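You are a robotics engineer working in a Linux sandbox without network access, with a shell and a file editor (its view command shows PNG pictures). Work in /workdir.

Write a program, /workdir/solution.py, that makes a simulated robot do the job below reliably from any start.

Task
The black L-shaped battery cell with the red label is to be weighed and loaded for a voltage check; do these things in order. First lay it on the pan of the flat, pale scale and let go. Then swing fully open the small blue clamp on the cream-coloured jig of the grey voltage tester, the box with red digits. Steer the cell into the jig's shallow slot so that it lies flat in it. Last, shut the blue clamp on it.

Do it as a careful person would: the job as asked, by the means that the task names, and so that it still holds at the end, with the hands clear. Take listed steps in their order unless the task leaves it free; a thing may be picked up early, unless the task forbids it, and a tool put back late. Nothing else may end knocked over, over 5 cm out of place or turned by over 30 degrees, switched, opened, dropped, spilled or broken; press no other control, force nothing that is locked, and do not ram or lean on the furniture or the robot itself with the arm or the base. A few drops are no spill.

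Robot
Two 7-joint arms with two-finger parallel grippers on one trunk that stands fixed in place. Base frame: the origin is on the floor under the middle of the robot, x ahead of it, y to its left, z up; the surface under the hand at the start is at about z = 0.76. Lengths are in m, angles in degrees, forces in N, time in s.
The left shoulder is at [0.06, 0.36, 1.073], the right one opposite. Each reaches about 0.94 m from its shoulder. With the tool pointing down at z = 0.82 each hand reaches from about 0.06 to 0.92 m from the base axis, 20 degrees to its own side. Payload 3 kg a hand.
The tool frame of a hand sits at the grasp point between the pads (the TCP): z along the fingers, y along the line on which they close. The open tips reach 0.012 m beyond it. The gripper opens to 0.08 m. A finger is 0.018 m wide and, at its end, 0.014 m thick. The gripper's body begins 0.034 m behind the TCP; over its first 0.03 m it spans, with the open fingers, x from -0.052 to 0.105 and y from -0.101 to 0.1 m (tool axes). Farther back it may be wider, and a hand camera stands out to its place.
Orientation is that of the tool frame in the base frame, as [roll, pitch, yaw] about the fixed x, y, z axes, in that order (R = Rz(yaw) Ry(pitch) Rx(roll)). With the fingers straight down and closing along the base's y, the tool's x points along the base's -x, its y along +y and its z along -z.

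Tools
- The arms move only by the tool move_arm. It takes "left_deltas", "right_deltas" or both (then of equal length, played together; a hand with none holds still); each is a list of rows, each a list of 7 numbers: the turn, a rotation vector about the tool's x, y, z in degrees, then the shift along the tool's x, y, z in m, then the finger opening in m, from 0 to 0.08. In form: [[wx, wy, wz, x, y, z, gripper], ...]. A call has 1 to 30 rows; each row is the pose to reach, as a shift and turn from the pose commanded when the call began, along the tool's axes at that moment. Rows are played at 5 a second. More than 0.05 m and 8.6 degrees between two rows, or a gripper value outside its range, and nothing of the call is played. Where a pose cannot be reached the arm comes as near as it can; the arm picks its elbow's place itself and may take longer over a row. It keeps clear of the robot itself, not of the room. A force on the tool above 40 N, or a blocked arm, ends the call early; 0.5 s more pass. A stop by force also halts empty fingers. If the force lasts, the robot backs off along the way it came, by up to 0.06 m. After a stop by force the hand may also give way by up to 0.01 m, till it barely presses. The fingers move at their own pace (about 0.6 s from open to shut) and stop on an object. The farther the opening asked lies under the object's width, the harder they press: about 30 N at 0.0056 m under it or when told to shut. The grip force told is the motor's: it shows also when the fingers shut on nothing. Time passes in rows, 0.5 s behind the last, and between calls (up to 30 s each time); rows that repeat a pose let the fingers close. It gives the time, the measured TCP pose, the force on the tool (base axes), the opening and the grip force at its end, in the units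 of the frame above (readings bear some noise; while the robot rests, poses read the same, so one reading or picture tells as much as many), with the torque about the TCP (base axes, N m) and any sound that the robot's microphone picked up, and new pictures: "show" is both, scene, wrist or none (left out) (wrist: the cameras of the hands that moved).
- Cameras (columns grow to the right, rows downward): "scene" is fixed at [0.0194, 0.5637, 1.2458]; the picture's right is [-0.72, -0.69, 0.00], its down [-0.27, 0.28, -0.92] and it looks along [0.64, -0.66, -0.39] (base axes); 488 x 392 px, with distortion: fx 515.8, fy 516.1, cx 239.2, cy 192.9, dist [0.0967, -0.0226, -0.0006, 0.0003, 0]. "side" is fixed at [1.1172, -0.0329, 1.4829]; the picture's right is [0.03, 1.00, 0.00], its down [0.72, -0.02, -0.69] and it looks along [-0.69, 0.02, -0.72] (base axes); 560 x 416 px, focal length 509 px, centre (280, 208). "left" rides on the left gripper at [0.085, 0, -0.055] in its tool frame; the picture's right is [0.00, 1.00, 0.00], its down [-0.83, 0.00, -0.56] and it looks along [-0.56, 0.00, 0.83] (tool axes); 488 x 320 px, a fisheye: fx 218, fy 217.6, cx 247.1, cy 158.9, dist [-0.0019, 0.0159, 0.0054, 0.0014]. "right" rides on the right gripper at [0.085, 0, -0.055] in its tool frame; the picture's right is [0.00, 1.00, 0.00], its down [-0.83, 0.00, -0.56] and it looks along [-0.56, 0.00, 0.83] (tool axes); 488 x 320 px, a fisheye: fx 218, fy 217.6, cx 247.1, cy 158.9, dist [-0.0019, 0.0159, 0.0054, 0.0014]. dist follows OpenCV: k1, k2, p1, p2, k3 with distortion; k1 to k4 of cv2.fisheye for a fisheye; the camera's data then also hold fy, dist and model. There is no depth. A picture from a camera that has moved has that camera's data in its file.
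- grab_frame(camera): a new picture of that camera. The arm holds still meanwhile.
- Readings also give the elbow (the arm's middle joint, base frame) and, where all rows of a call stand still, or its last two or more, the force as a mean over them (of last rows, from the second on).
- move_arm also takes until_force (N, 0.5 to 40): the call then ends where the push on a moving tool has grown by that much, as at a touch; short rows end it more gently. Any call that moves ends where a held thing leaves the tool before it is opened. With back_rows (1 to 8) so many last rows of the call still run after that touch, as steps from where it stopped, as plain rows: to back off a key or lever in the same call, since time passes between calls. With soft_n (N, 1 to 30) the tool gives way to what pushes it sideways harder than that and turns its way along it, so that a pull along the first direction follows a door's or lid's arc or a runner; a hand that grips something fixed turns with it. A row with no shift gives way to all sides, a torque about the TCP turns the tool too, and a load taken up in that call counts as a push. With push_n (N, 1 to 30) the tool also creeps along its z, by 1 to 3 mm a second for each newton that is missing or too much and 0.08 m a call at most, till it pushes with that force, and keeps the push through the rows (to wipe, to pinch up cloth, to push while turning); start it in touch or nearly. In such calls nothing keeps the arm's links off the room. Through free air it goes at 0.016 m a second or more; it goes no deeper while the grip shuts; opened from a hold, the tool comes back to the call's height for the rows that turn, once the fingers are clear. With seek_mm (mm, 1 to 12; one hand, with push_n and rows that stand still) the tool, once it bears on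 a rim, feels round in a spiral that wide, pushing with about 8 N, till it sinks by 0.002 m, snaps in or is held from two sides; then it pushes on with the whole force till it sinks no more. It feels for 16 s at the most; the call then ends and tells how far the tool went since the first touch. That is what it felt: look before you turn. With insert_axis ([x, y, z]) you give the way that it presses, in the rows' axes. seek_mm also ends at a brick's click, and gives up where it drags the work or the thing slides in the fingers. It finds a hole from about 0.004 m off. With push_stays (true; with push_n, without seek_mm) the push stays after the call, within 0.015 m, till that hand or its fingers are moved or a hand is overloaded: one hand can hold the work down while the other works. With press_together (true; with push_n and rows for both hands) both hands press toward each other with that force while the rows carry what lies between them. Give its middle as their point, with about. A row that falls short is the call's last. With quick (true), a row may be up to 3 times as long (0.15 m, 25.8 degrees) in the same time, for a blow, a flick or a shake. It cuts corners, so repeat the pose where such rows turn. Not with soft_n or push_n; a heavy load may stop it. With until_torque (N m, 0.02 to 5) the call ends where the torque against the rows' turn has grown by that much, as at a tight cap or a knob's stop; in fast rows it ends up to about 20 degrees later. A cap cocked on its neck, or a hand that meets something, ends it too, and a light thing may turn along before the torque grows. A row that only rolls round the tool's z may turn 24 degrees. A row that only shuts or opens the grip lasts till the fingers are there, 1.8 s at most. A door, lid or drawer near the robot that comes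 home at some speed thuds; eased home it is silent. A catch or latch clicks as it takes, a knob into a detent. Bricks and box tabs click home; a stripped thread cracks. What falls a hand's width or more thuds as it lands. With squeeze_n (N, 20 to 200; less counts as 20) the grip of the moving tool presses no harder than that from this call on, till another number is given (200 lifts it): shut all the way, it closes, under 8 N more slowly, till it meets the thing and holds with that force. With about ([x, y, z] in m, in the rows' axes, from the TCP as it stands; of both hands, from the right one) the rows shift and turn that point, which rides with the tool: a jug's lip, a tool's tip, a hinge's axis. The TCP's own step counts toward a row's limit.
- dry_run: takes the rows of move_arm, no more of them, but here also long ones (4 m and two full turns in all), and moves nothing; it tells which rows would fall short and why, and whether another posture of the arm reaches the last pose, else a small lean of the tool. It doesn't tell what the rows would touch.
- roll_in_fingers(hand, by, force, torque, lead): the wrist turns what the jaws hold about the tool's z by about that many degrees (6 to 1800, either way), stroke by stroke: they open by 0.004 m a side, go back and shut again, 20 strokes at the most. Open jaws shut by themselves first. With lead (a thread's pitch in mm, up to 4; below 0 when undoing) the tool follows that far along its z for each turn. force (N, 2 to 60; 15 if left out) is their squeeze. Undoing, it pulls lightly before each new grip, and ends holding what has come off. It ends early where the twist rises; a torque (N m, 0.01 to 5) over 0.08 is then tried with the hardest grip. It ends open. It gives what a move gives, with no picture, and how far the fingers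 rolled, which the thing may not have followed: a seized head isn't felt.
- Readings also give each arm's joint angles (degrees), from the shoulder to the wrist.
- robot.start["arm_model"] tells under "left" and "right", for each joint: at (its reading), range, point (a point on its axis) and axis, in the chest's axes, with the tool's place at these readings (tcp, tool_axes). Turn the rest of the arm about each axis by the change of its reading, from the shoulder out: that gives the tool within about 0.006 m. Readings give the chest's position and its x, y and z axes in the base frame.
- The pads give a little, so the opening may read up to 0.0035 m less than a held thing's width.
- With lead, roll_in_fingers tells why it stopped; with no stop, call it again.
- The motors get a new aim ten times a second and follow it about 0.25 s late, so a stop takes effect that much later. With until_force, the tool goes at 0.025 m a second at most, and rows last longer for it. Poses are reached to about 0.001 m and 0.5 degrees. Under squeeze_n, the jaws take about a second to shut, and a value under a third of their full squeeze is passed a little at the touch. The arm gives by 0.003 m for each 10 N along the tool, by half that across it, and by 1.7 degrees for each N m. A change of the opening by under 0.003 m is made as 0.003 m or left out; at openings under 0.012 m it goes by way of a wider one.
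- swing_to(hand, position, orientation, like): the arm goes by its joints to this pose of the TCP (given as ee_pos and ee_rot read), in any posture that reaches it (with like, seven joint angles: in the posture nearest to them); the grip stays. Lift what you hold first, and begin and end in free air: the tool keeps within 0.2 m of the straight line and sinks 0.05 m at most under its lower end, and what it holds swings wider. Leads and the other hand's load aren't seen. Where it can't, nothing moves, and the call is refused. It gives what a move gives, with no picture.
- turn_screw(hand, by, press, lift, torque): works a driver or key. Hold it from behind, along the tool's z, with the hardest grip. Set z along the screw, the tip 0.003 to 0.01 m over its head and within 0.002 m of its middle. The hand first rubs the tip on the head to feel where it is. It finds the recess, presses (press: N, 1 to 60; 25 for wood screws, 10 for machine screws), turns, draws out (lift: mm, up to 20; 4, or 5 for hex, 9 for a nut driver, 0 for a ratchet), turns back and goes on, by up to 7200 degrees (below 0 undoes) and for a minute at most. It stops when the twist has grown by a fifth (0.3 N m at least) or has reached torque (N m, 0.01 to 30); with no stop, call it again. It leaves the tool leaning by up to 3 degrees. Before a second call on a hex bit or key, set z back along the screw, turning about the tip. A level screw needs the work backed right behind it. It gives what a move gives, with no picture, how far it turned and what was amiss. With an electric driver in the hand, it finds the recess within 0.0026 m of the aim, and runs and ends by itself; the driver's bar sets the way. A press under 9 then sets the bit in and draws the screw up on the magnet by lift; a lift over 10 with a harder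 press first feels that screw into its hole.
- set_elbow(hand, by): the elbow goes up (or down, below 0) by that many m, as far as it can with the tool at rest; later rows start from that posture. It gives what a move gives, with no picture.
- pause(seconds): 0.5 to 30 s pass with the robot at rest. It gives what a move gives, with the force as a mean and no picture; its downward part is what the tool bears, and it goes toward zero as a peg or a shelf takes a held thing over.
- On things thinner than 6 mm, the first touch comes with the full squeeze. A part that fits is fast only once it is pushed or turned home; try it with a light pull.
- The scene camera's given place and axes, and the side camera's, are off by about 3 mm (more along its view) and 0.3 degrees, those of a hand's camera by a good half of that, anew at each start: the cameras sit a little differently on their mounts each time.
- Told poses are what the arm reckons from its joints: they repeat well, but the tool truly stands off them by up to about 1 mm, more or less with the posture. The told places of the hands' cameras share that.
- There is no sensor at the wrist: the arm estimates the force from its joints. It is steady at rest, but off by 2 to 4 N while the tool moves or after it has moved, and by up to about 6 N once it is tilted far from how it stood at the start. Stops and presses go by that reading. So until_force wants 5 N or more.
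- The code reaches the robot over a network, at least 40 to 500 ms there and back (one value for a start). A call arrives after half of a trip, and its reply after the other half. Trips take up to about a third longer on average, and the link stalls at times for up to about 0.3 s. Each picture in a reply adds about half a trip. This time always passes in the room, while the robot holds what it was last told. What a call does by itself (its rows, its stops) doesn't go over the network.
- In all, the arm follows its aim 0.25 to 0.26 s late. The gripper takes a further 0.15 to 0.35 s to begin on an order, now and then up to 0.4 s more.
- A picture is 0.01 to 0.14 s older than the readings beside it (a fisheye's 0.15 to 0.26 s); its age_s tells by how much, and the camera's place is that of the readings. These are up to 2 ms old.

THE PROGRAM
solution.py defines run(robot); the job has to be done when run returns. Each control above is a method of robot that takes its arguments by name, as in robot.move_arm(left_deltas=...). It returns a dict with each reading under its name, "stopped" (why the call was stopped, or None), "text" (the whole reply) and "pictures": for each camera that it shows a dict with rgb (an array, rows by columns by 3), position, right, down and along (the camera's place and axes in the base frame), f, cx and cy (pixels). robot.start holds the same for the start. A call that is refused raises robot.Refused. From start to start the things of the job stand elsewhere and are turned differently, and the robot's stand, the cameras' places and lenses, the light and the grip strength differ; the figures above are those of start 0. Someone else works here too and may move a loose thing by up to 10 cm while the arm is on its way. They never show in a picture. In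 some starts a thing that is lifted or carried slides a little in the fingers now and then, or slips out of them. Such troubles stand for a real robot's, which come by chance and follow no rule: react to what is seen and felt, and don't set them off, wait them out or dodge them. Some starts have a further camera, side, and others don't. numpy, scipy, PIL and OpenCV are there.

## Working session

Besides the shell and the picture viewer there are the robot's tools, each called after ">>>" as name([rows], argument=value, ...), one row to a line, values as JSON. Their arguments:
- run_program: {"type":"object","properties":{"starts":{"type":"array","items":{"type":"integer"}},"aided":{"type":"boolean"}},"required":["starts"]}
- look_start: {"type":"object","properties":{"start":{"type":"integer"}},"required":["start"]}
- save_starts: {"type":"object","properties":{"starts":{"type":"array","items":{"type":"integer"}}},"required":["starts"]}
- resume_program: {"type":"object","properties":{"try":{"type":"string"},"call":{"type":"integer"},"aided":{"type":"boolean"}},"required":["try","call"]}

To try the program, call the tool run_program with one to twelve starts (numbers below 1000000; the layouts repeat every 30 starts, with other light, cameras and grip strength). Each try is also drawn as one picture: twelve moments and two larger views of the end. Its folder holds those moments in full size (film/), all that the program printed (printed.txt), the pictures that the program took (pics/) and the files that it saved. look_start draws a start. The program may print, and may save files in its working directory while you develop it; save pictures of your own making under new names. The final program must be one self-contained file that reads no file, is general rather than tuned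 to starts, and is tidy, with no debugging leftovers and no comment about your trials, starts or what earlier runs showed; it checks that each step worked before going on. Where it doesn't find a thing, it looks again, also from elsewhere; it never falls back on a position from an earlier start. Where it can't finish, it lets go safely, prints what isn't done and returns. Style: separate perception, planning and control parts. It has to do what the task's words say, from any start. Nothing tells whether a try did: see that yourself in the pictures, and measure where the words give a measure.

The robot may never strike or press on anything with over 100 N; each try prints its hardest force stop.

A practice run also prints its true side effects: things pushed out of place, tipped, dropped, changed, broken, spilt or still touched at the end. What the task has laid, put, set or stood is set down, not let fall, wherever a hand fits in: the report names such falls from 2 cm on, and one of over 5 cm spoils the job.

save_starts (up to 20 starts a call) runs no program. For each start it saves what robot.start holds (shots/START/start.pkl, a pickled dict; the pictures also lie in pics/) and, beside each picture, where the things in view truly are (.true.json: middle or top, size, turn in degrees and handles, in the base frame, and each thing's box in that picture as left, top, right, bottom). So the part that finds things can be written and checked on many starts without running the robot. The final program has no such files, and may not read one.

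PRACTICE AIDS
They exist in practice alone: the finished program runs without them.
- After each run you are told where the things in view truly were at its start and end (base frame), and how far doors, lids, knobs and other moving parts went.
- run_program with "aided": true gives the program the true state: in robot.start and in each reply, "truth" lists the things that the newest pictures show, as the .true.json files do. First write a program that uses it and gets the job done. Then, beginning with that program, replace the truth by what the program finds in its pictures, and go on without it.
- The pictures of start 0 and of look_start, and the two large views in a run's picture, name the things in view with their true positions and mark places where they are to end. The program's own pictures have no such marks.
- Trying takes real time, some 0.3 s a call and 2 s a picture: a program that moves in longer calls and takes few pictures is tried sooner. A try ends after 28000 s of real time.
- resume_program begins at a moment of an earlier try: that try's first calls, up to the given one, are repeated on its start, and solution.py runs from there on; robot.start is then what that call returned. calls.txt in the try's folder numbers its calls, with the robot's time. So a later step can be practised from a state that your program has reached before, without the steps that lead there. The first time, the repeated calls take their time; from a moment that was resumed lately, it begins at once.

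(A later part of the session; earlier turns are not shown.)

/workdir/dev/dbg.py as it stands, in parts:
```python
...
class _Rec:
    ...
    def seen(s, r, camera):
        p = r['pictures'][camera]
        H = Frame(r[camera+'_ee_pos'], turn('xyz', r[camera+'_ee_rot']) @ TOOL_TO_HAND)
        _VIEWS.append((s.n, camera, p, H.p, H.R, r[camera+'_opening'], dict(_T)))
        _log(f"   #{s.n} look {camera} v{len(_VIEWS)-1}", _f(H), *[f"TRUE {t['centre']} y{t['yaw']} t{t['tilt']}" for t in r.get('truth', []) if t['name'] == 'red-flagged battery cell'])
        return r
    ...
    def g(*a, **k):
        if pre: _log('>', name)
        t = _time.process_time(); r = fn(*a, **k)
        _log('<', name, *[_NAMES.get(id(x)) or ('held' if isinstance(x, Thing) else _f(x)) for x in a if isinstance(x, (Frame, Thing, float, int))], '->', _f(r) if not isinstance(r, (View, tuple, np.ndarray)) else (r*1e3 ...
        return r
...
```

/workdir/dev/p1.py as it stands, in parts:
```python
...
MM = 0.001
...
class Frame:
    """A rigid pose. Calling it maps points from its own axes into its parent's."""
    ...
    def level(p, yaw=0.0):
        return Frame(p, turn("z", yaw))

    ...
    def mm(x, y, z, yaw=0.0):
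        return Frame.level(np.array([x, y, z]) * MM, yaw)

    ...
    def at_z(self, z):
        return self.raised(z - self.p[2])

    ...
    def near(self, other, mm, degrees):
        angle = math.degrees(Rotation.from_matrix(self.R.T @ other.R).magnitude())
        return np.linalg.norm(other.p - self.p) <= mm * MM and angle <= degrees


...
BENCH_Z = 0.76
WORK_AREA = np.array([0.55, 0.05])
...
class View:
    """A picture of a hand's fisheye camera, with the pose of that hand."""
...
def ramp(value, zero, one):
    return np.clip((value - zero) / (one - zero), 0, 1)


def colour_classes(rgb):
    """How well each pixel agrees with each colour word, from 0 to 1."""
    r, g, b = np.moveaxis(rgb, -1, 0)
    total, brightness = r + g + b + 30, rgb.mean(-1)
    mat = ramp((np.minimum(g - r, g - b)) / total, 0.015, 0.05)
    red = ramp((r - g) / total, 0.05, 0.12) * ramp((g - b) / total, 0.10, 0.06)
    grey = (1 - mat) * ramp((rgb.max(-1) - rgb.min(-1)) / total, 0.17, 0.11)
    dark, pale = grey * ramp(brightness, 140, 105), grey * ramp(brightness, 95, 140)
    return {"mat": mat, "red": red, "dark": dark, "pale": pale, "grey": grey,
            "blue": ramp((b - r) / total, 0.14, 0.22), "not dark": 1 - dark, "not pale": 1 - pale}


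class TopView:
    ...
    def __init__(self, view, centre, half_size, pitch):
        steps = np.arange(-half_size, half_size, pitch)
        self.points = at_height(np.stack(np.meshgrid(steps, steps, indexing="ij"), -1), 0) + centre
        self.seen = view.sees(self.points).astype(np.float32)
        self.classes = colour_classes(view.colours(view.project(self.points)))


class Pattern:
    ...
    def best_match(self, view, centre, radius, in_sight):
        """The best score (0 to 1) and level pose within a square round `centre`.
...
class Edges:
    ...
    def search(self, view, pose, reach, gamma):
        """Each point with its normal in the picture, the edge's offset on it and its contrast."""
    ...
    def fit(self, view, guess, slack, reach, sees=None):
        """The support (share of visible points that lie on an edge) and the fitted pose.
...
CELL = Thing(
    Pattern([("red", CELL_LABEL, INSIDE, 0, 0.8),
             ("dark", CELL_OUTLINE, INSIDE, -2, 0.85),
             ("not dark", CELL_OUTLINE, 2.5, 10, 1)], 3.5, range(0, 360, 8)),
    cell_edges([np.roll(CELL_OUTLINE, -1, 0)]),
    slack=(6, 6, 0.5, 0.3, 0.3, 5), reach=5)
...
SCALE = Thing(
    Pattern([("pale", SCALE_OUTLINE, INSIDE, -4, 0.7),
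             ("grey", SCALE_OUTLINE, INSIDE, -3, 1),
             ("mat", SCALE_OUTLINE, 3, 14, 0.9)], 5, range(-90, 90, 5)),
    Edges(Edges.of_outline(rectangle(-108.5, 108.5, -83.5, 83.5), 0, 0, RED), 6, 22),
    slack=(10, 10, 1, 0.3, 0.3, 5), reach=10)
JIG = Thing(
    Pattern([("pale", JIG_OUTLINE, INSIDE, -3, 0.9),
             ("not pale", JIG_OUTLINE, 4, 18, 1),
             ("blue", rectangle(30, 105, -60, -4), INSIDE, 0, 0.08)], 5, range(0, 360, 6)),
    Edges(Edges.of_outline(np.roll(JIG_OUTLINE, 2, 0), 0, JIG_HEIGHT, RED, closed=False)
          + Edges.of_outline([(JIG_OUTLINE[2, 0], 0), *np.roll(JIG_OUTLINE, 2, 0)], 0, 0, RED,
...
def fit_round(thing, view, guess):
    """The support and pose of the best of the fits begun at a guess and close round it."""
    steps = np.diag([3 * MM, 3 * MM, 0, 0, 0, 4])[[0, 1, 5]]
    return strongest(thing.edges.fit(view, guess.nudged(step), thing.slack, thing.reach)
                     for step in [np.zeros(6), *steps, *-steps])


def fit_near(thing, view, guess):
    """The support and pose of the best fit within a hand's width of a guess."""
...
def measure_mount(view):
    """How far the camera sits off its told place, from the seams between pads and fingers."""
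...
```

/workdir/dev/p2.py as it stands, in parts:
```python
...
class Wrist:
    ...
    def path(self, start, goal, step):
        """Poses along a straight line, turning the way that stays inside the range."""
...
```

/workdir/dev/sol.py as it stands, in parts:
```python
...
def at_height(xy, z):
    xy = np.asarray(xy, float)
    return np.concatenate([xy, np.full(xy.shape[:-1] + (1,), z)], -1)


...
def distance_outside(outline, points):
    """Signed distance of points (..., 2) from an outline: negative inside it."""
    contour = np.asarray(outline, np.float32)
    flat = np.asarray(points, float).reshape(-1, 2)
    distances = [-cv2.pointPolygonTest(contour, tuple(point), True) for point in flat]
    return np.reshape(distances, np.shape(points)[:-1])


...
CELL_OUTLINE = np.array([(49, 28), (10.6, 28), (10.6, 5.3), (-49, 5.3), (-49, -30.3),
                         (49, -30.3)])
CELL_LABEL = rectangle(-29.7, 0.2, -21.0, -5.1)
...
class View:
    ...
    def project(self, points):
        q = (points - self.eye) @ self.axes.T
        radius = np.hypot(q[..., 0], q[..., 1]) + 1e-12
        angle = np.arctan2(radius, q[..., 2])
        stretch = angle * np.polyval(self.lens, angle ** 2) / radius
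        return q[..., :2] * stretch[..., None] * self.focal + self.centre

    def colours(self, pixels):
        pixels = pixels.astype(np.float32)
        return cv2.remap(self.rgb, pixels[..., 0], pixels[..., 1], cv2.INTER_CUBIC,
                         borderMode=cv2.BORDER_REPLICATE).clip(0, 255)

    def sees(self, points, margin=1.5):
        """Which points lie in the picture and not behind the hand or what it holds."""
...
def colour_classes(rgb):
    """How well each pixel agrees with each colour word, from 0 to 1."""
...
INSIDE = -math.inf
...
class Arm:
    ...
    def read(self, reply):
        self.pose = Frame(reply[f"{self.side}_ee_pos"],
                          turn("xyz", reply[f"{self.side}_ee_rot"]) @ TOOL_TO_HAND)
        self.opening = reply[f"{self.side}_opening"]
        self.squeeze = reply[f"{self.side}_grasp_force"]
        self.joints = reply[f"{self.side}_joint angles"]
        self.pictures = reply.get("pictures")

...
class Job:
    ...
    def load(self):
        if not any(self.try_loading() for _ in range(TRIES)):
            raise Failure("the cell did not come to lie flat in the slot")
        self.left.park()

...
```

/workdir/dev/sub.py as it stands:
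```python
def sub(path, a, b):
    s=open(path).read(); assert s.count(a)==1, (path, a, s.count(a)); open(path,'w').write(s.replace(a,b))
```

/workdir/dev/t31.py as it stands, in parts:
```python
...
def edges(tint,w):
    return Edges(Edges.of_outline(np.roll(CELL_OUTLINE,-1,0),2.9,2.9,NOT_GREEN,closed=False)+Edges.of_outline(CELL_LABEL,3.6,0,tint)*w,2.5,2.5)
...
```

```bash
cd /workdir; cat dev/t37.py; python3 dev/t37.py runs/022_start38 11 12; grep -c . runs/022_start44/log.txt; awk '/> line_up/{f=1} f{print; n++} n>44{exit}' runs/022_start44/log.txt | grep -v "< track_held_cell" | cut -c1-170
```

```text
import sys, pickle, numpy as np, cv2
exec(open('/workdir/dev/p1.py').read())
V = pickle.load(open(sys.argv[1]+'/views.pkl','rb'))
ims=[cv2.resize(V[int(i)][2]['rgb'], None, fx=2, fy=2, interpolation=cv2.INTER_CUBIC) for i in sys.argv[2:]]
while len(ims)%2: ims.append(ims[0]*0)
cv2.imwrite('dev/rect.png', np.vstack([np.hstack(ims[i:i+2]) for i in range(0,len(ims),2)])[..., ::-1])
214
> line_up
   #83 look left v15 [636.0 -70.8 803.7 y-89.5 t0.4]
< track held [649.4 -80.3 791.8 y-89.9 t0.1] -> [649.4 -80.3 791.8 y-89.9 t0.1] (0.2s)
< track jig [649.3 -80.4 778.2 y-0.1 t0.0] -> [650.3 -78.1 778.0 y0.3 t0.6] (0.3s)
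   #84 t168.4 l n2 g0.0  [637.5 -68.2 796.7] [179.8   0.4  90.5] F [-1.1 -0.9  0.5] op 0.0352 24.3 q [ 34  50   3  84  -3  46 -52]  
   #85 look left v16 [637.5 -68.3 796.8 y-89.5 t0.4]
< track held [650.7 -77.8 785.1 y-90.0 t0.1] -> [650.7 -77.8 785.1 y-90.0 t0.1] (0.3s)
< track jig [650.3 -78.1 778.0 y0.3 t0.0] -> [650.4 -78.3 777.8 y0.4 t0.7] (0.3s)
   #86 t171.7 l n2 g0.0  [636.4 -68.9 796.8] [179.8   0.4  91. ] F [ 0.5 -0.4  0.4] op 0.0352 24.1 q [ 34  50   3  84  -3  46 -51]  
   #87 look left v17 [636.4 -68.9 796.8 y-89.0 t0.4]
< track held [649.6 -78.4 785.0 y-89.6 t0.2] -> [649.6 -78.4 785.0 y-89.6 t0.2] (0.2s)
< track jig [650.4 -78.3 777.8 y0.4 t0.0] -> [650.3 -78.1 778.1 y0.2 t0.5] (0.3s)
   #88 t175.0 l n2 g0.0  [638.1 -69.  796.5] [179.8   0.4  91. ] F [ 0.  -0.6 -0.1] op 0.035 23.8 q [ 34  51   3  83  -3  46 -51]  
   #89 look left v18 [638.1 -69.1 796.6 y-89.0 t0.4]
< track held [650.7 -78.8 784.8 y-89.6 t0.1] -> [650.7 -78.8 784.8 y-89.6 t0.1] (0.1s)
< track jig [650.3 -78.1 778.1 y0.2 t0.0] -> [650.0 -78.3 778.0 y0.3 t0.5] (0.2s)
   #90 t177.7 l n2 g0.0  [637.4 -68.5 796.3] [-180.    -0.1   90.5] F [ 0.3 -0.7  0.1] op 0.035 23.9 q [ 34  51   3  83  -3  46 -51]  
   #91 look left v19 [636.4 -69.1 797.3 y-89.5 t0.1]
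< track held [649.3 -78.7 785.2 y-90.0 t0.3] -> [649.3 -78.7 785.2 y-90.0 t0.3] (0.2s)
< track jig [650.0 -78.3 778.0 y0.3 t0.0] -> [649.9 -78.4 778.0 y0.2 t0.5] (0.3s)
   #92 t180.7 l n2 g0.0  [637.5 -67.7 796.5] [179.7   0.   90.9] F [ 0.2 -0.2 -1.2] op 0.035 23.8 q [ 35  50   2  84  -3  46 -51]  
   #93 look left v20 [637.6 -67.7 796.6 y-89.1 t0.4]
< track held [650.6 -78.1 784.6 y-89.9 t0.9] -> [650.6 -75.1 785.7 y-89.5 t1.4] (0.6s)
< track jig [649.9 -78.4 778.0 y0.2 t0.0] -> [650.2 -78.3 777.7 y0.3 t0.5] (0.3s)
   #94 t184.1 l n2 g0.0  [636.9 -71.2 795.7] [179.7  -1.1  90.9] F [-1.   0.1  1.1] op 0.035 24.9 q [ 35  51   2  82  -4  47 -50]  
   #95 look left v21 [637.1 -71.3 796.0 y-89.6 t1.4]
< track held [650.2 -80.5 784.0 y-90.2 t1.9] -> [650.2 -81.2 784.4 y-90.1 t0.1] (0.2s)
< track jig [650.2 -78.3 777.7 y0.3 t0.0] -> [650.5 -78.2 778.2 y0.1 t0.3] (0.3s)
   #96 t187.2 l n2 g0.0  [636.6 -68.6 796.4] [179.9  -1.4  90.5] F [-0.3 -0.8  0.1] op 0.035 24.1 q [ 35  51   2  82  -4  48 -50]  
   #97 look left v22 [636.7 -68.6 796.7 y-89.5 t1.4]
< track held [649.7 -78.1 784.0 y-90.0 t1.6] -> [649.8 -78.7 784.7 y-89.7 t0.4] (0.5s)
< track jig [650.5 -78.2 778.2 y0.1 t0.0] -> [650.0 -78.3 777.8 y0.3 t0.5] (0.3s)
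< line_up -> True (9.7s)
   #98 t192.2 l n13 g0.0 {'until_force': 6} [637.  -69.  790.7] [179.8  -1.2  90.8] F [-0.1  0.6  0.9] op 0.035 24.0 q [ 35  52   2  82  -4  47 -50] row 10 (left hand): F
< lower [650.0 -78.3 777.8 y-89.7 t0.0] -> 0.7527848242329105 (0.0s)
   #99 t194.0 l n5 g0.046  [637.1 -69.1 790.7] [-179.9   -1.6   90.8] F [0.  1.1 0.2] op 0.046 0.0 q [ 35  52   2  82  -4  48 -50]  
   #100 t195.4 l n4 g0.046  [636.6 -68.8 860.5] [-179.9   -1.6   90.8] F [ 1.2 -0.1 -1.4] op 0.046 0.0 q [ 35  45   3  83  -4  53 -50]  
```

View /workdir/dev/rect.png

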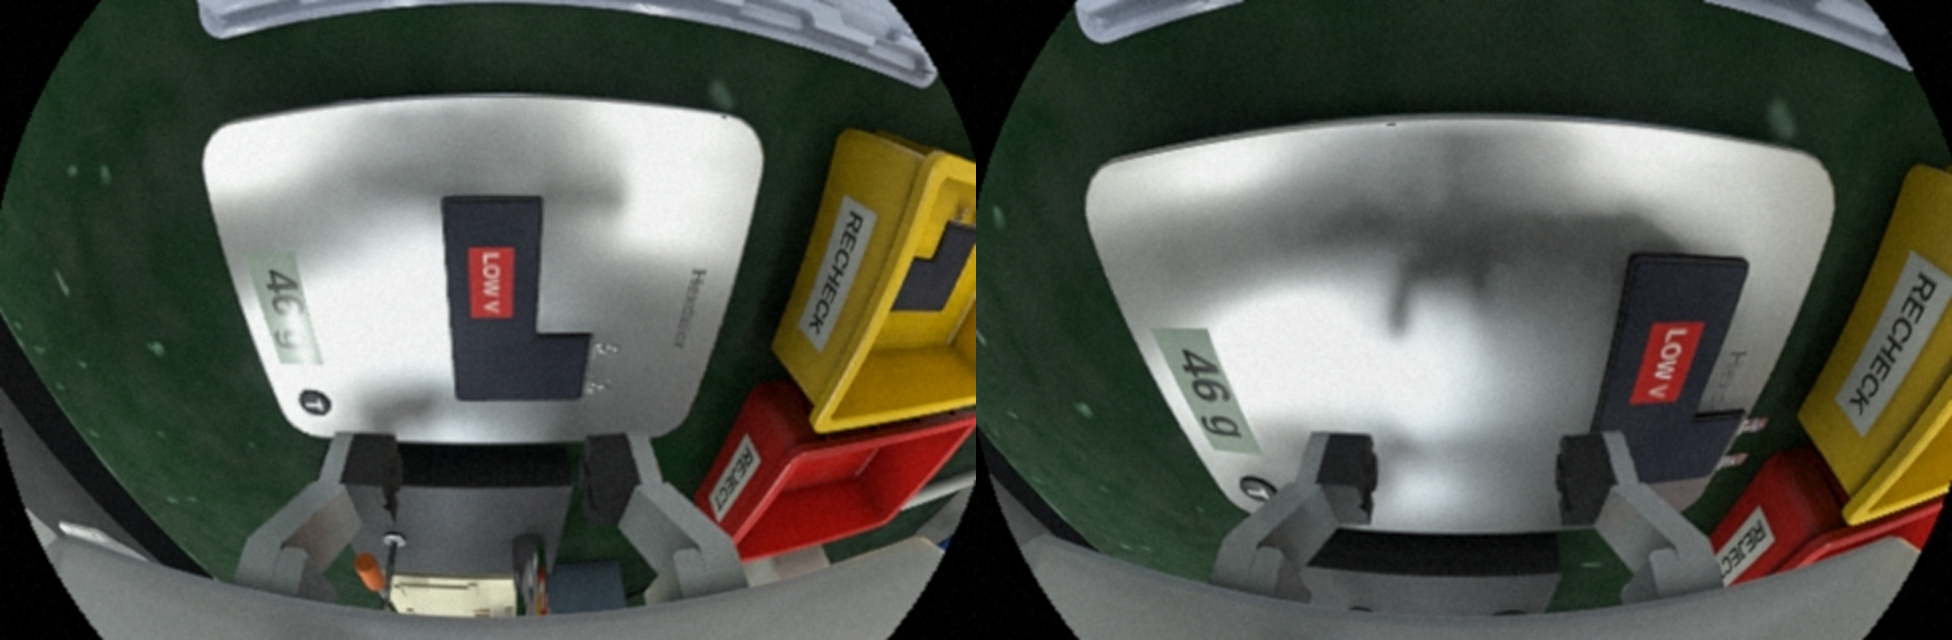

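```bash
cd /workdir; cat > dev/t50.py <<'EOF'
import sys, pickle, numpy as np, cv2
exec(open('/workdir/dev/p1.py').read())
def F(p): return None if p is None else f"[{p.p[0]*1e3:.1f} {p.p[1]*1e3:.1f} {p.p[2]*1e3:.1f} y{p.yaw:.1f} t{p.tilt:.1f}]"
V = pickle.load(open('runs/022_start38/views.pkl','rb'))
def mk(i, err=(0,0,0)):
    n,cam,p,hp,hR,op,T = V[i]; return View(p, Frame(hp,hR), op, err)
err = np.median([measure_mount(mk(i)) for i in (2,3)],0)
v = mk(12, err); g = Frame.mm(716.6,176.1,777.9,-90.2)
for h in (760, 778):
    lv = g.at_z(h*MM)
    s, r = CELL.pattern.best_match(v, lv.p, 0.12, 0.45); print(h, 'rough', s, F(r))
    s, r = fit_near(CELL, v, lv); print(' fit', s, F(r))
s, r = fit_round(CELL, v, Frame.mm(775,179,778,-90)); print('true', s, F(r))
EOF
python3 dev/t50.py
```

```text
760 rough 0.4004378616809845 [757.6 189.1 760.0 y136.0 t0.0]
 fit 0.3931034482758621 [756.7 190.2 760.1 y130.4 t0.0]
778 rough 0.44403892755508423 [862.6 63.1 778.0 y-72.0 t0.0]
 fit 0.6181818181818182 [862.3 53.1 778.1 y-67.8 t0.1]
true 1.0 [773.7 180.2 778.1 y-89.5 t0.2]
```

```bash
cd /workdir; cat >> dev/t50.py <<'EOF'
def zones(v, pose):
    out=[]
    steps=np.arange(-70,70,1.5); grid=np.stack(np.meshgrid(steps,steps,indexing='ij'),-1)
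    pts=pose(at_height(grid,0)*MM); seen=v.sees(pts); rgb=v.colours(v.project(pts)); C=colour_classes(rgb)
    for colour,outline,inner,outer,full in [("red", CELL_LABEL, INSIDE, 0, 0.8),("dark", CELL_OUTLINE, INSIDE, -2, 0.85),("not dark", CELL_OUTLINE, 2.5, 10, 1)]:
        d=distance_outside(outline,grid); band=(d>inner)&(d<outer)
        out.append(f"{colour} seen {seen[band].mean():.2f} val {C[colour][band&seen].mean()/full:.2f} med {np.median(rgb[band&seen],0).round()}")
    return out
print(*zones(v, r), sep='\n')
print(*zones(mk(11,err), g), sep='\n')
print(*zones(v, Frame.mm(862.6,63.1,778,-72)), sep='\n')
EOF
python3 dev/t50.py | tail -9
```

```text
red seen 1.00 val 1.05 med [141.  36.  38.]
dark seen 0.78 val 0.93 med [37. 38. 44.]
not dark seen 0.74 val 0.30 med [96. 99. 96.]
red seen 1.00 val 1.18 med [167.  58.  58.]
dark seen 1.00 val 0.98 med [47. 50. 57.]
not dark seen 1.00 val 0.70 med [134. 139. 140.]
red seen 0.65 val 1.06 med [86. 16. 12.]
dark seen 0.55 val 0.50 med [89. 73. 67.]
not dark seen 0.54 val 0.93 med [93. 20. 15.]
```

```bash
cd /workdir; cat > dev/t51.py <<'EOF'
import sys, pickle, glob, numpy as np, cv2
src=open('/workdir/dev/p1.py').read()
exec(src)
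rng=np.random.default_rng(0)
items=[]
for f in sorted(glob.glob('runs/*/views.pkl')):
    try: V=pickle.load(open(f,'rb'))
    except Exception: continue
    for i,e in enumerate(V):
        if len(e)!=7: continue
        n,cam,p,hp,hR,op,T=e
        t=T.get('red-flagged battery cell') if T else None
        if not t or op<0.044 or t['tilt']>3 or t['centre'][2]>0.782: continue
        pose=Frame.level((*t['centre'][:2], 0.76 if t['centre'][2]<0.77 else 0.778), t['yaw'])
        v=View(p,Frame(hp,hR),op)
        pts=pose(at_height(CELL_OUTLINE*0.8,0)*MM)
        if v.sees(pts).mean()<0.8: continue
        j=T.get('tester jig')
        if pose.p[2]>0.77 and j and np.hypot(*(np.array(j['centre'][:2])-pose.p[:2]))<0.05: kind='jig'
        else: kind='pan' if pose.p[2]>0.77 else 'mat'
        items.append((kind,f,i,p,hp,hR,op,pose.p,pose.yaw))
from collections import Counter
print(Counter(x[0] for x in items))
sel=[]
for k in ('pan','mat','jig'):
    xs=[x for x in items if x[0]==k]; sel+= [xs[i] for i in rng.permutation(len(xs))[:60]]
pickle.dump(sel,open('dev/bench_rough.pkl','wb'))
EOF
python3 dev/t51.py
cat > dev/t52.py <<'EOF'
import sys, pickle, numpy as np, cv2
exec(open(sys.argv[1]).read())
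cv2.setNumThreads(1)
sel=pickle.load(open('dev/bench_rough.pkl','rb')); rng=np.random.default_rng(1)
for gain in (1,0.7):
  for k in ('pan','mat','jig'):
    S=[];bad=[]
    for kind,f,i,p,hp,hR,op,pp,yaw in sel:
        if kind!=k: continue
        p=dict(p); p['rgb']=(p['rgb']*gain).astype(np.uint8)
        v=View(p,Frame(hp,hR),op)
        s,r=CELL.pattern.best_match(v,pp+np.r_[rng.uniform(-.04,.04,2),0],0.12,0.45)
        ok=r is not None and r.near(Frame.level(pp,yaw),9,13)
        S.append(s if ok else 0)
        if not ok: bad.append((f[5:-10],i,round(s,2)))
    print(gain,k,len(S),np.percentile(S,[0,5,25,50]).round(2),len(bad),bad[:4],flush=True)
EOF
cp dev/p1.py dev/p1_old.py
python3 - <<'EOF'
import sys; sys.path.insert(0,'dev')
from sub import sub
sub('dev/p1.py','''        self.classes = colour_classes(view.colours(view.project(self.points)))
''','''        rgb = view.colours(view.project(self.points))
        self.classes = colour_classes(rgb)
        brightness = rgb.mean(-1) + 10
        lighter = ramp(brightness / cv2.erode(brightness, np.ones((7, 7), np.uint8)), 1.3, 1.7)
        self.classes["not black"] = np.maximum(1 - self.classes["dark"], lighter)
''')
sub('dev/p1.py','''"blue": ramp((b - r) / total, 0.14, 0.22), "not dark": 1 - dark, "not pale": 1 - pale}''','''"blue": ramp((b - r) / total, 0.14, 0.22), "not pale": 1 - pale}''')
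sub('dev/p1.py','''("not dark", CELL_OUTLINE''','''("not black", CELL_OUTLINE''')
EOF
(python3 dev/t52.py dev/p1_old.py > /tmp/a.txt &  python3 dev/t52.py dev/p1.py > /tmp/b.txt; wait); cat /tmp/a.txt; echo; cat /tmp/b.txt
```

```text
Traceback (most recent call last):
  File "/workdir/dev/t51.py", line 19, in <module>
    if pose.p[2]>0.77 and j and np.hypot(*(np.array(j['centre'][:2])-pose.p[:2]))<0.05: kind='jig'
                                                    ~^^^^^^^^^^
KeyError: 'centre'
Traceback (most recent call last):
  File "/workdir/dev/t52.py", line 4, in <module>
    sel=pickle.load(open('dev/bench_rough.pkl','rb')); rng=np.random.default_rng(1)
                    ~~~~^^^^^^^^^^^^^^^^^^^^^^^^^^^^
FileNotFoundError: [Errno 2] No such file or directory: 'dev/bench_rough.pkl'
Traceback (most recent call last):
  File "/workdir/dev/t52.py", line 4, in <module>
    sel=pickle.load(open('dev/bench_rough.pkl','rb')); rng=np.random.default_rng(1)
                    ~~~~^^^^^^^^^^^^^^^^^^^^^^^^^^^^
FileNotFoundError: [Errno 2] No such file or directory: 'dev/bench_rough.pkl'
```

```bash
cd /workdir; sed -i "s/np.array(j\['centre'\]\[:2\])/np.array((j.get('centre') or j.get('top'))[:2])/" dev/t51.py; python3 dev/t51.py && (python3 dev/t52.py dev/p1_old.py > /tmp/a.txt &  python3 dev/t52.py dev/p1.py > /tmp/b.txt; wait); cat /tmp/a.txt; echo; cat /tmp/b.txt
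```

```text
Counter({'mat': 335, 'jig': 120, 'pan': 76})
1 pan 60 [0.   0.53 0.7  0.75] 2 [('012_start5', 14, 0.59), ('009_start7', 12, 0.52)]
1 mat 60 [0.   0.67 0.88 0.92] 1 [('018_start29', 32, 0.0)]
1 jig 60 [0.   0.68 0.83 0.88] 2 [('014_start0', 15, 0.68), ('014_start0', 47, 0.58)]
0.7 pan 60 [0. 0. 0. 0.] 51 [('009_start3', 20, 0.53), ('015_start21', 8, 0.51), ('015_start19', 11, 0.53), ('013_start10', 9, 0.55)]
0.7 mat 60 [0.   0.67 0.87 0.9 ] 2 [('018_start29', 32, 0.0), ('008_start3', 5, 0.13)]
0.7 jig 60 [0.   0.   0.35 0.62] 15 [('014_start1', 49, 0.46), ('009_start7', 25, 0.4), ('015_start26', 24, 0.49), ('012_start5', 26, 0.41)]

1 pan 60 [0.88 0.92 0.95 0.96] 0 []
1 mat 60 [0.   0.81 0.92 0.95] 1 [('018_start29', 32, 0.0)]
1 jig 60 [0.   0.89 0.94 0.95] 1 [('014_start0', 15, 0.88)]
0.7 pan 60 [0.9  0.93 0.95 0.96] 0 []
0.7 mat 60 [0.   0.82 0.92 0.95] 2 [('018_start29', 32, 0.0), ('008_start3', 5, 0.14)]
0.7 jig 60 [0.   0.9  0.93 0.96] 1 [('014_start0', 47, 0.84)]
```

```bash
cd /workdir; cat > dev/t53.py <<'EOF'
import sys, pickle, glob, re, numpy as np, cv2
exec(open('dev/p1.py').read()); cv2.setNumThreads(1)
runs=sorted(glob.glob('runs/01[67]_*')+glob.glob('runs/022_*'))[int(sys.argv[1])::2]
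for run in runs:
    V=pickle.load(open(run+'/views.pkl','rb'))[:4]; log=open(run+'/log.txt').read()
    m=re.search(r'< find cell 0 -> \[(\S+) (\S+) (\S+) y(\S+)',log); cell=Frame.mm(*map(float,m.groups()))
    views=[]; blind=[]
    for n,cam,p,hp,hR,op,T in V:
        v=View(p,Frame(hp,hR),op); views.append(v)
        q=dict(p); im=p['rgb'].copy(); px=v.project(cell(at_height(CELL_LABEL*1.0+[[-4,-4],[4,-4],[4,4],[-4,4]],3)*MM))
        cv2.fillConvexPoly(im,px.round().astype(np.int32),(30,60,35)); q['rgb']=im; blind.append(View(q,Frame(hp,hR),op))
    def merits(thing,vs,h):
        out=[]
        for v in vs:
            s,r=thing.pattern.best_match(v,at_height(WORK_AREA,BENCH_Z+h*MM),0.45,0.85)
            out.append((round(s,2), round(thing.edges.fit(v,r,thing.slack,thing.reach)[0],2) if s>0.3 else 0))
        return max(out,key=lambda o:o[0]*o[1]+o[0]*1e-3)
    print(run[5:],'cell',merits(CELL,views,0),'false',merits(CELL,blind,0),merits(CELL,blind,18),'scale',merits(SCALE,views,18),'jig',merits(JIG,views,17.6),flush=True)
EOF
(python3 dev/t53.py 0 > /tmp/a.txt & python3 dev/t53.py 1 > /tmp/b.txt; wait); cat /tmp/a.txt /tmp/b.txt
```

```text
016_start28 cell (0.95, 0.92) false (0.64, 0.43) (0.59, 0.52) scale (1.0, 1.0) jig (0.95, 1.0)
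016_start31 cell (0.93, 0.96) false (0.66, 0.52) (0.71, 0.63) scale (1.0, 1.0) jig (0.97, 1.0)
016_start33 cell (0.92, 0.94) false (0.67, 0.64) (0.66, 0.53) scale (0.9, 1.0) jig (0.96, 0.99)
016_start35 cell (0.92, 0.97) false (0.66, 0.6) (0.66, 0.61) scale (0.99, 1.0) jig (1.0, 0.87)
017_start119 cell (0.89, 0.85) false (0.61, 0.66) (0.61, 0.64) scale (0.96, 1.0) jig (0.99, 1.0)
017_start53 cell (0.91, 0.9) false (0.65, 0.51) (0.65, 0.52) scale (0.99, 1.0) jig (0.98, 0.94)
017_start63 cell (0.95, 0.94) false (0.75, 0.66) (0.7, 0.59) scale (1.0, 1.0) jig (0.96, 1.0)
017_start89 cell (0.81, 0.88) false (0.67, 0.51) (0.66, 0.54) scale (1.0, 1.0) jig (0.96, 1.0)
022_start179 cell (0.84, 0.9) false (0.67, 0.46) (0.64, 0.52) scale (0.76, 1.0) jig (0.98, 0.96)
022_start38 cell (0.98, 0.95) false (0.63, 0.59) (0.66, 0.52) scale (1.0, 1.0) jig (0.95, 1.0)
022_start40 cell (0.95, 0.9) false (0.63, 0.54) (0.62, 0.6) scale (1.0, 1.0) jig (0.96, 1.0)
022_start42 cell (0.85, 1.0) false (0.64, 0.64) (0.64, 0.61) scale (0.98, 1.0) jig (0.98, 1.0)
022_start44 cell (0.82, 0.86) false (0.63, 0.62) (0.67, 0.46) scale (1.0, 1.0) jig (0.99, 1.0)
016_start30 cell (0.94, 1.0) false (0.69, 0.59) (0.69, 0.57) scale (0.83, 1.0) jig (0.98, 1.0)
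016_start32 cell (0.94, 0.9) false (0.62, 0.41) (0.61, 0.69) scale (0.91, 1.0) jig (0.95, 1.0)
016_start34 cell (0.93, 0.99) false (0.68, 0.68) (0.69, 0.62) scale (0.98, 1.0) jig (0.95, 1.0)
016_start36 cell (0.92, 1.0) false (0.64, 0.56) (0.69, 0.44) scale (0.9, 1.0) jig (0.98, 1.0)
017_start48 cell (0.95, 0.94) false (0.6, 0.53) (0.6, 0.57) scale (1.0, 1.0) jig (0.96, 1.0)
017_start59 cell (0.82, 0.88) false (0.65, 0.53) (0.64, 0.57) scale (1.0, 1.0) jig (0.99, 0.99)
017_start65 cell (0.92, 0.98) false (0.66, 0.58) (0.69, 0.54) scale (0.99, 1.0) jig (0.98, 0.85)
022_start149 cell (0.87, 0.87) false (0.65, 0.5) (0.65, 0.54) scale (1.0, 1.0) jig (0.99, 0.96)
022_start37 cell (0.92, 0.93) false (0.62, 0.57) (0.6, 0.65) scale (0.9, 1.0) jig (0.96, 1.0)
022_start39 cell (0.95, 0.99) false (0.67, 0.61) (0.69, 0.51) scale (1.0, 1.0) jig (0.97, 1.0)
022_start41 cell (0.94, 0.9) false (0.69, 0.5) (0.69, 0.45) scale (0.96, 1.0) jig (0.91, 1.0)
022_start43 cell (0.96, 1.0) false (0.59, 0.52) (0.66, 0.48) scale (1.0, 1.0) jig (0.97, 1.0)
```

```bash
cd /workdir; cat > dev/t54.py <<'EOF'
import sys, pickle, glob, re, numpy as np, cv2
exec(open(sys.argv[1]).read()); cv2.setNumThreads(1)
tiles=[]
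for run in ['runs/017_start63','runs/016_start31','runs/016_start34','runs/022_start41']:
    V=pickle.load(open(run+'/views.pkl','rb'))[:4]; log=open(run+'/log.txt').read()
    m=re.search(r'< find cell 0 -> \[(\S+) (\S+) (\S+) y(\S+)',log); cell=Frame.mm(*map(float,m.groups()))
    row=[]
    for n,cam,p,hp,hR,op,T in V:
        v=View(p,Frame(hp,hR),op)
        q=dict(p); im=p['rgb'].copy(); px=v.project(cell(at_height(CELL_LABEL*1.0+[[-4,-4],[4,-4],[4,4],[-4,4]],3)*MM))
        cv2.fillConvexPoly(im,px.round().astype(np.int32),(30,60,35)); q['rgb']=im; v=View(q,Frame(hp,hR),op)
        s,r=CELL.pattern.best_match(v,at_height(WORK_AREA,BENCH_Z),0.45,0.85)
        if r is None: row.append(np.zeros((240,240,3),np.uint8)); continue
        print(run[5:],cam,round(s,2),(r.p*1e3).round(),r.yaw.__round__())
        big=cv2.resize(im,None,fx=3,fy=3,interpolation=cv2.INTER_CUBIC)
        for o in (CELL_OUTLINE,CELL_LABEL): cv2.polylines(big,[((v.project(r(at_height(o,0)*MM))+.33)*3).round().astype(np.int32)],True,(255,255,0),1)
        c=(v.project(r.p)*3).round().astype(int); big=np.pad(big,((120,120),(120,120),(0,0))); row.append(big[c[1]:c[1]+240,c[0]:c[0]+240])
    tiles.append(np.hstack(row))
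cv2.imwrite(sys.argv[2],np.vstack(tiles)[...,::-1])
EOF
(python3 dev/t54.py dev/p1.py dev/rect.png > /tmp/a.txt & python3 dev/t54.py dev/p1_old.py /tmp/o.png > /tmp/b.txt; wait); paste /tmp/a.txt /tmp/b.txt
```

```text
017_start63 right 0.62 [800. -78. 760.] -152	017_start63 right 0.51 [800. -75. 760.] -160
017_start63 right 0.68 [807. -75. 760.] -160	017_start63 right 0.52 [803. -75. 760.] -160
017_start63 left 0.49 [ 275. -292.  760.] 0	017_start63 left 0.36 [ 278. -302.  760.] -8
017_start63 left 0.75 [ 807. -152.  760.] -160	017_start63 left 0.48 [ 807. -148.  760.] -160
016_start31 right 0.62 [800. -15. 760.] -152	016_start31 right 0.52 [800. -15. 760.] -152
016_start31 right 0.66 [803. -12. 760.] -160	016_start31 right 0.54 [803. -12. 760.] -160
016_start31 left 0.49 [ 275. -288.  760.] -8	016_start31 left 0.38 [ 271. -306.  760.] 8
016_start31 left 0.67 [898.  72. 760.] -96	016_start31 left 0.45 [905.  62. 760.] -144
016_start34 right 0.66 [ 803. -131.  760.] -152	016_start34 right 0.5 [ 803. -127.  760.] -160
016_start34 right 0.68 [ 807. -127.  760.] -168	016_start34 right 0.51 [ 807. -127.  760.] -168
016_start34 left 0.43 [ 278. -313.  760.] -8	016_start34 left 0.34 [ 278. -299.  760.] 8
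016_start34 left 0.59 [ 803. -225.  760.] 176	016_start34 left 0.54 [912.  41. 760.] -144
022_start41 right 0.67 [800. -78. 760.] -144	022_start41 right 0.51 [800. -75. 760.] -152
022_start41 right 0.68 [803. -75. 760.] -152	022_start41 right 0.54 [803. -71. 760.] -160
022_start41 left 0.5 [ 275. -295.  760.] -8	022_start41 left 0.36 [ 278. -299.  760.] -8
022_start41 left 0.69 [ 800. -148.  760.] -160	022_start41 left 0.57 [870.  83. 760.] 40
```

View /workdir/dev/rect.png

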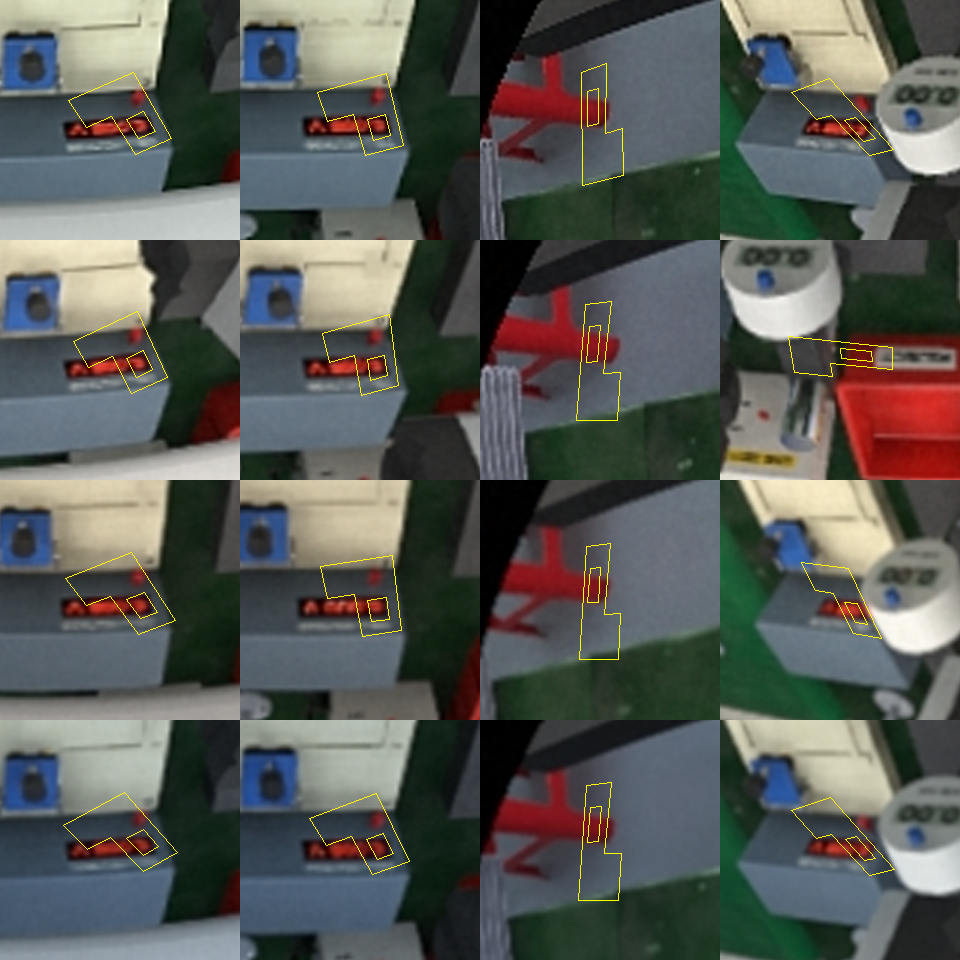

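```bash
cd /workdir; cp dev/p1.py dev/p1_b.py; python3 - <<'EOF'
import sys; sys.path.insert(0,'dev')
from sub import sub
sub('dev/p1.py','''        lighter = ramp(brightness / cv2.erode(brightness, np.ones((7, 7), np.uint8)), 1.3, 1.7)
        self.classes["not black"] = np.maximum(1 - self.classes["dark"], lighter)
''','''        greys = np.where(self.classes["grey"] > 0.5, brightness, np.float32(255))
        darkest = cv2.erode(cv2.medianBlur(greys, 3), np.ones((7, 7), np.uint8))
        black = self.classes["dark"] * ramp(brightness / darkest, 1.9, 1.4)
        self.classes.update({"black": black, "not black": 1 - black})
''')
sub('dev/p1.py','''("dark", CELL_OUTLINE, INSIDE''','''("black", CELL_OUTLINE, INSIDE''')
EOF
sed -i 's/,.scale.,merits(SCALE,views,18),.jig.,merits(JIG,views,17.6),flush/,flush/; s/\[int(sys.argv\[1\])::2\]/[int(sys.argv[1])::2]/' dev/t53.py
(python3 dev/t52.py dev/p1.py > /tmp/a.txt & python3 dev/t53.py 0 > /tmp/b.txt; wait); cat /tmp/a.txt /tmp/b.txt
```

```text
1 pan 60 [0.79 0.86 0.91 0.94] 0 []
1 mat 60 [0.   0.76 0.88 0.93] 1 [('018_start29', 32, 0.0)]
1 jig 60 [0.   0.86 0.9  0.93] 1 [('014_start0', 15, 0.83)]
0.7 pan 60 [0.78 0.82 0.89 0.91] 0 []
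0.7 mat 60 [0.   0.75 0.88 0.92] 1 [('018_start29', 32, 0.0)]
0.7 jig 60 [0.   0.84 0.88 0.92] 1 [('014_start0', 47, 0.79)]
016_start28 cell (0.93, 0.92) false (0.49, 0.65) (0.46, 0.61)
016_start31 cell (0.89, 0.98) false (0.53, 0.52) (0.51, 0.54)
016_start33 cell (0.9, 0.94) false (0.54, 0.64) (0.55, 0.53)
016_start35 cell (0.9, 0.97) false (0.46, 0.48) (0.48, 0.59)
017_start119 cell (0.8, 0.9) false (0.56, 0.6) (0.53, 0.57)
017_start53 cell (0.9, 0.9) false (0.49, 0.57) (0.5, 0.58)
017_start63 cell (0.94, 0.94) false (0.53, 0.66) (0.47, 0.63)
017_start89 cell (0.8, 0.85) false (0.44, 0.47) (0.55, 0.41)
022_start179 cell (0.79, 0.9) false (0.52, 0.64) (0.53, 0.61)
022_start38 cell (0.97, 0.95) false (0.52, 0.4) (0.51, 0.57)
022_start40 cell (0.93, 0.9) false (0.53, 0.55) (0.53, 0.57)
022_start42 cell (0.84, 1.0) false (0.57, 0.64) (0.57, 0.61)
022_start44 cell (0.85, 0.75) false (0.56, 0.62) (0.61, 0.58)
```

```bash
cd /workdir; cat > dev/t55.py <<'EOF'
import sys, pickle, glob, numpy as np, cv2
exec(open(sys.argv[1]).read()); cv2.setNumThreads(1)
for f in sorted(glob.glob('runs/*/views.pkl')):
    V=pickle.load(open(f,'rb'))
    for i,e in enumerate(V):
        if len(e)!=7: continue
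        n,cam,p,hp,hR,op,T=e
        t=T.get('red-flagged battery cell') if T else None
        if not t or op<0.07 or t['tilt']<4: continue
        v=View(p,Frame(hp,hR),op); out=[]
        for h in (0,18):
            s,r=CELL.pattern.best_match(v,at_height(np.array(t['centre'][:2]),BENCH_Z+h*MM),0.2,0.85)
            if r is None: out.append(None); continue
            out.append((round(s,2),round(CELL.edges.fit(v,r,CELL.slack,CELL.reach)[0],2),round(np.hypot(*(r.p[:2]-t['centre'][:2]))*1e3)))
        print(f[5:-10],i,cam,(hp*1e3).round(),t['centre'],t['tilt'],out)
EOF
python3 dev/t55.py dev/p1.py | head -30
```

```text
010_start0 10 left [ 577.  232. 1000.] [0.581, 0.223, 0.775] 26 [(0.8, 0.53, 5), (0.89, 0.61, 4)]
010_start0 20 left [ 566.  233. 1000.] [0.577, 0.223, 0.774] 24 [(0.62, 0.52, 8), (0.68, 0.51, 3)]
010_start0 30 left [ 556.  234. 1000.] [0.569, 0.226, 0.773] 21 [(0.8, 0.82, 4), (0.79, 0.54, 3)]
010_start0 40 left [ 544.  232. 1000.] [0.557, 0.224, 0.77] 15 [(0.79, 0.82, 3), (0.89, 0.66, 4)]
010_start1 8 left [ 586.  -74. 1000.] [0.592, -0.083, 0.777] 29 [(0.88, 0.58, 4), (0.87, 0.54, 3)]
010_start1 19 left [ 570.  -74. 1000.] [0.585, -0.08, 0.774] 24 [(0.83, 0.61, 4), (0.9, 0.44, 3)]
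010_start1 30 left [598. -74. 999.] [0.58, -0.083, 0.773] 21 [(0.78, 0.66, 4), (0.83, 0.51, 4)]
010_start1 40 left [ 560.  268. 1000.] [0.572, 0.275, 0.776] 14 [(0.83, 0.79, 5), (0.92, 0.83, 1)]
010_start1 50 left [ 549.  282. 1001.] [0.563, 0.274, 0.771] 18 [(0.88, 0.78, 4), (0.95, 0.67, 3)]
010_start1 60 left [ 549.  263. 1000.] [0.557, 0.275, 0.773] 13 [(0.85, 0.82, 3), (0.93, 0.81, 4)]
```

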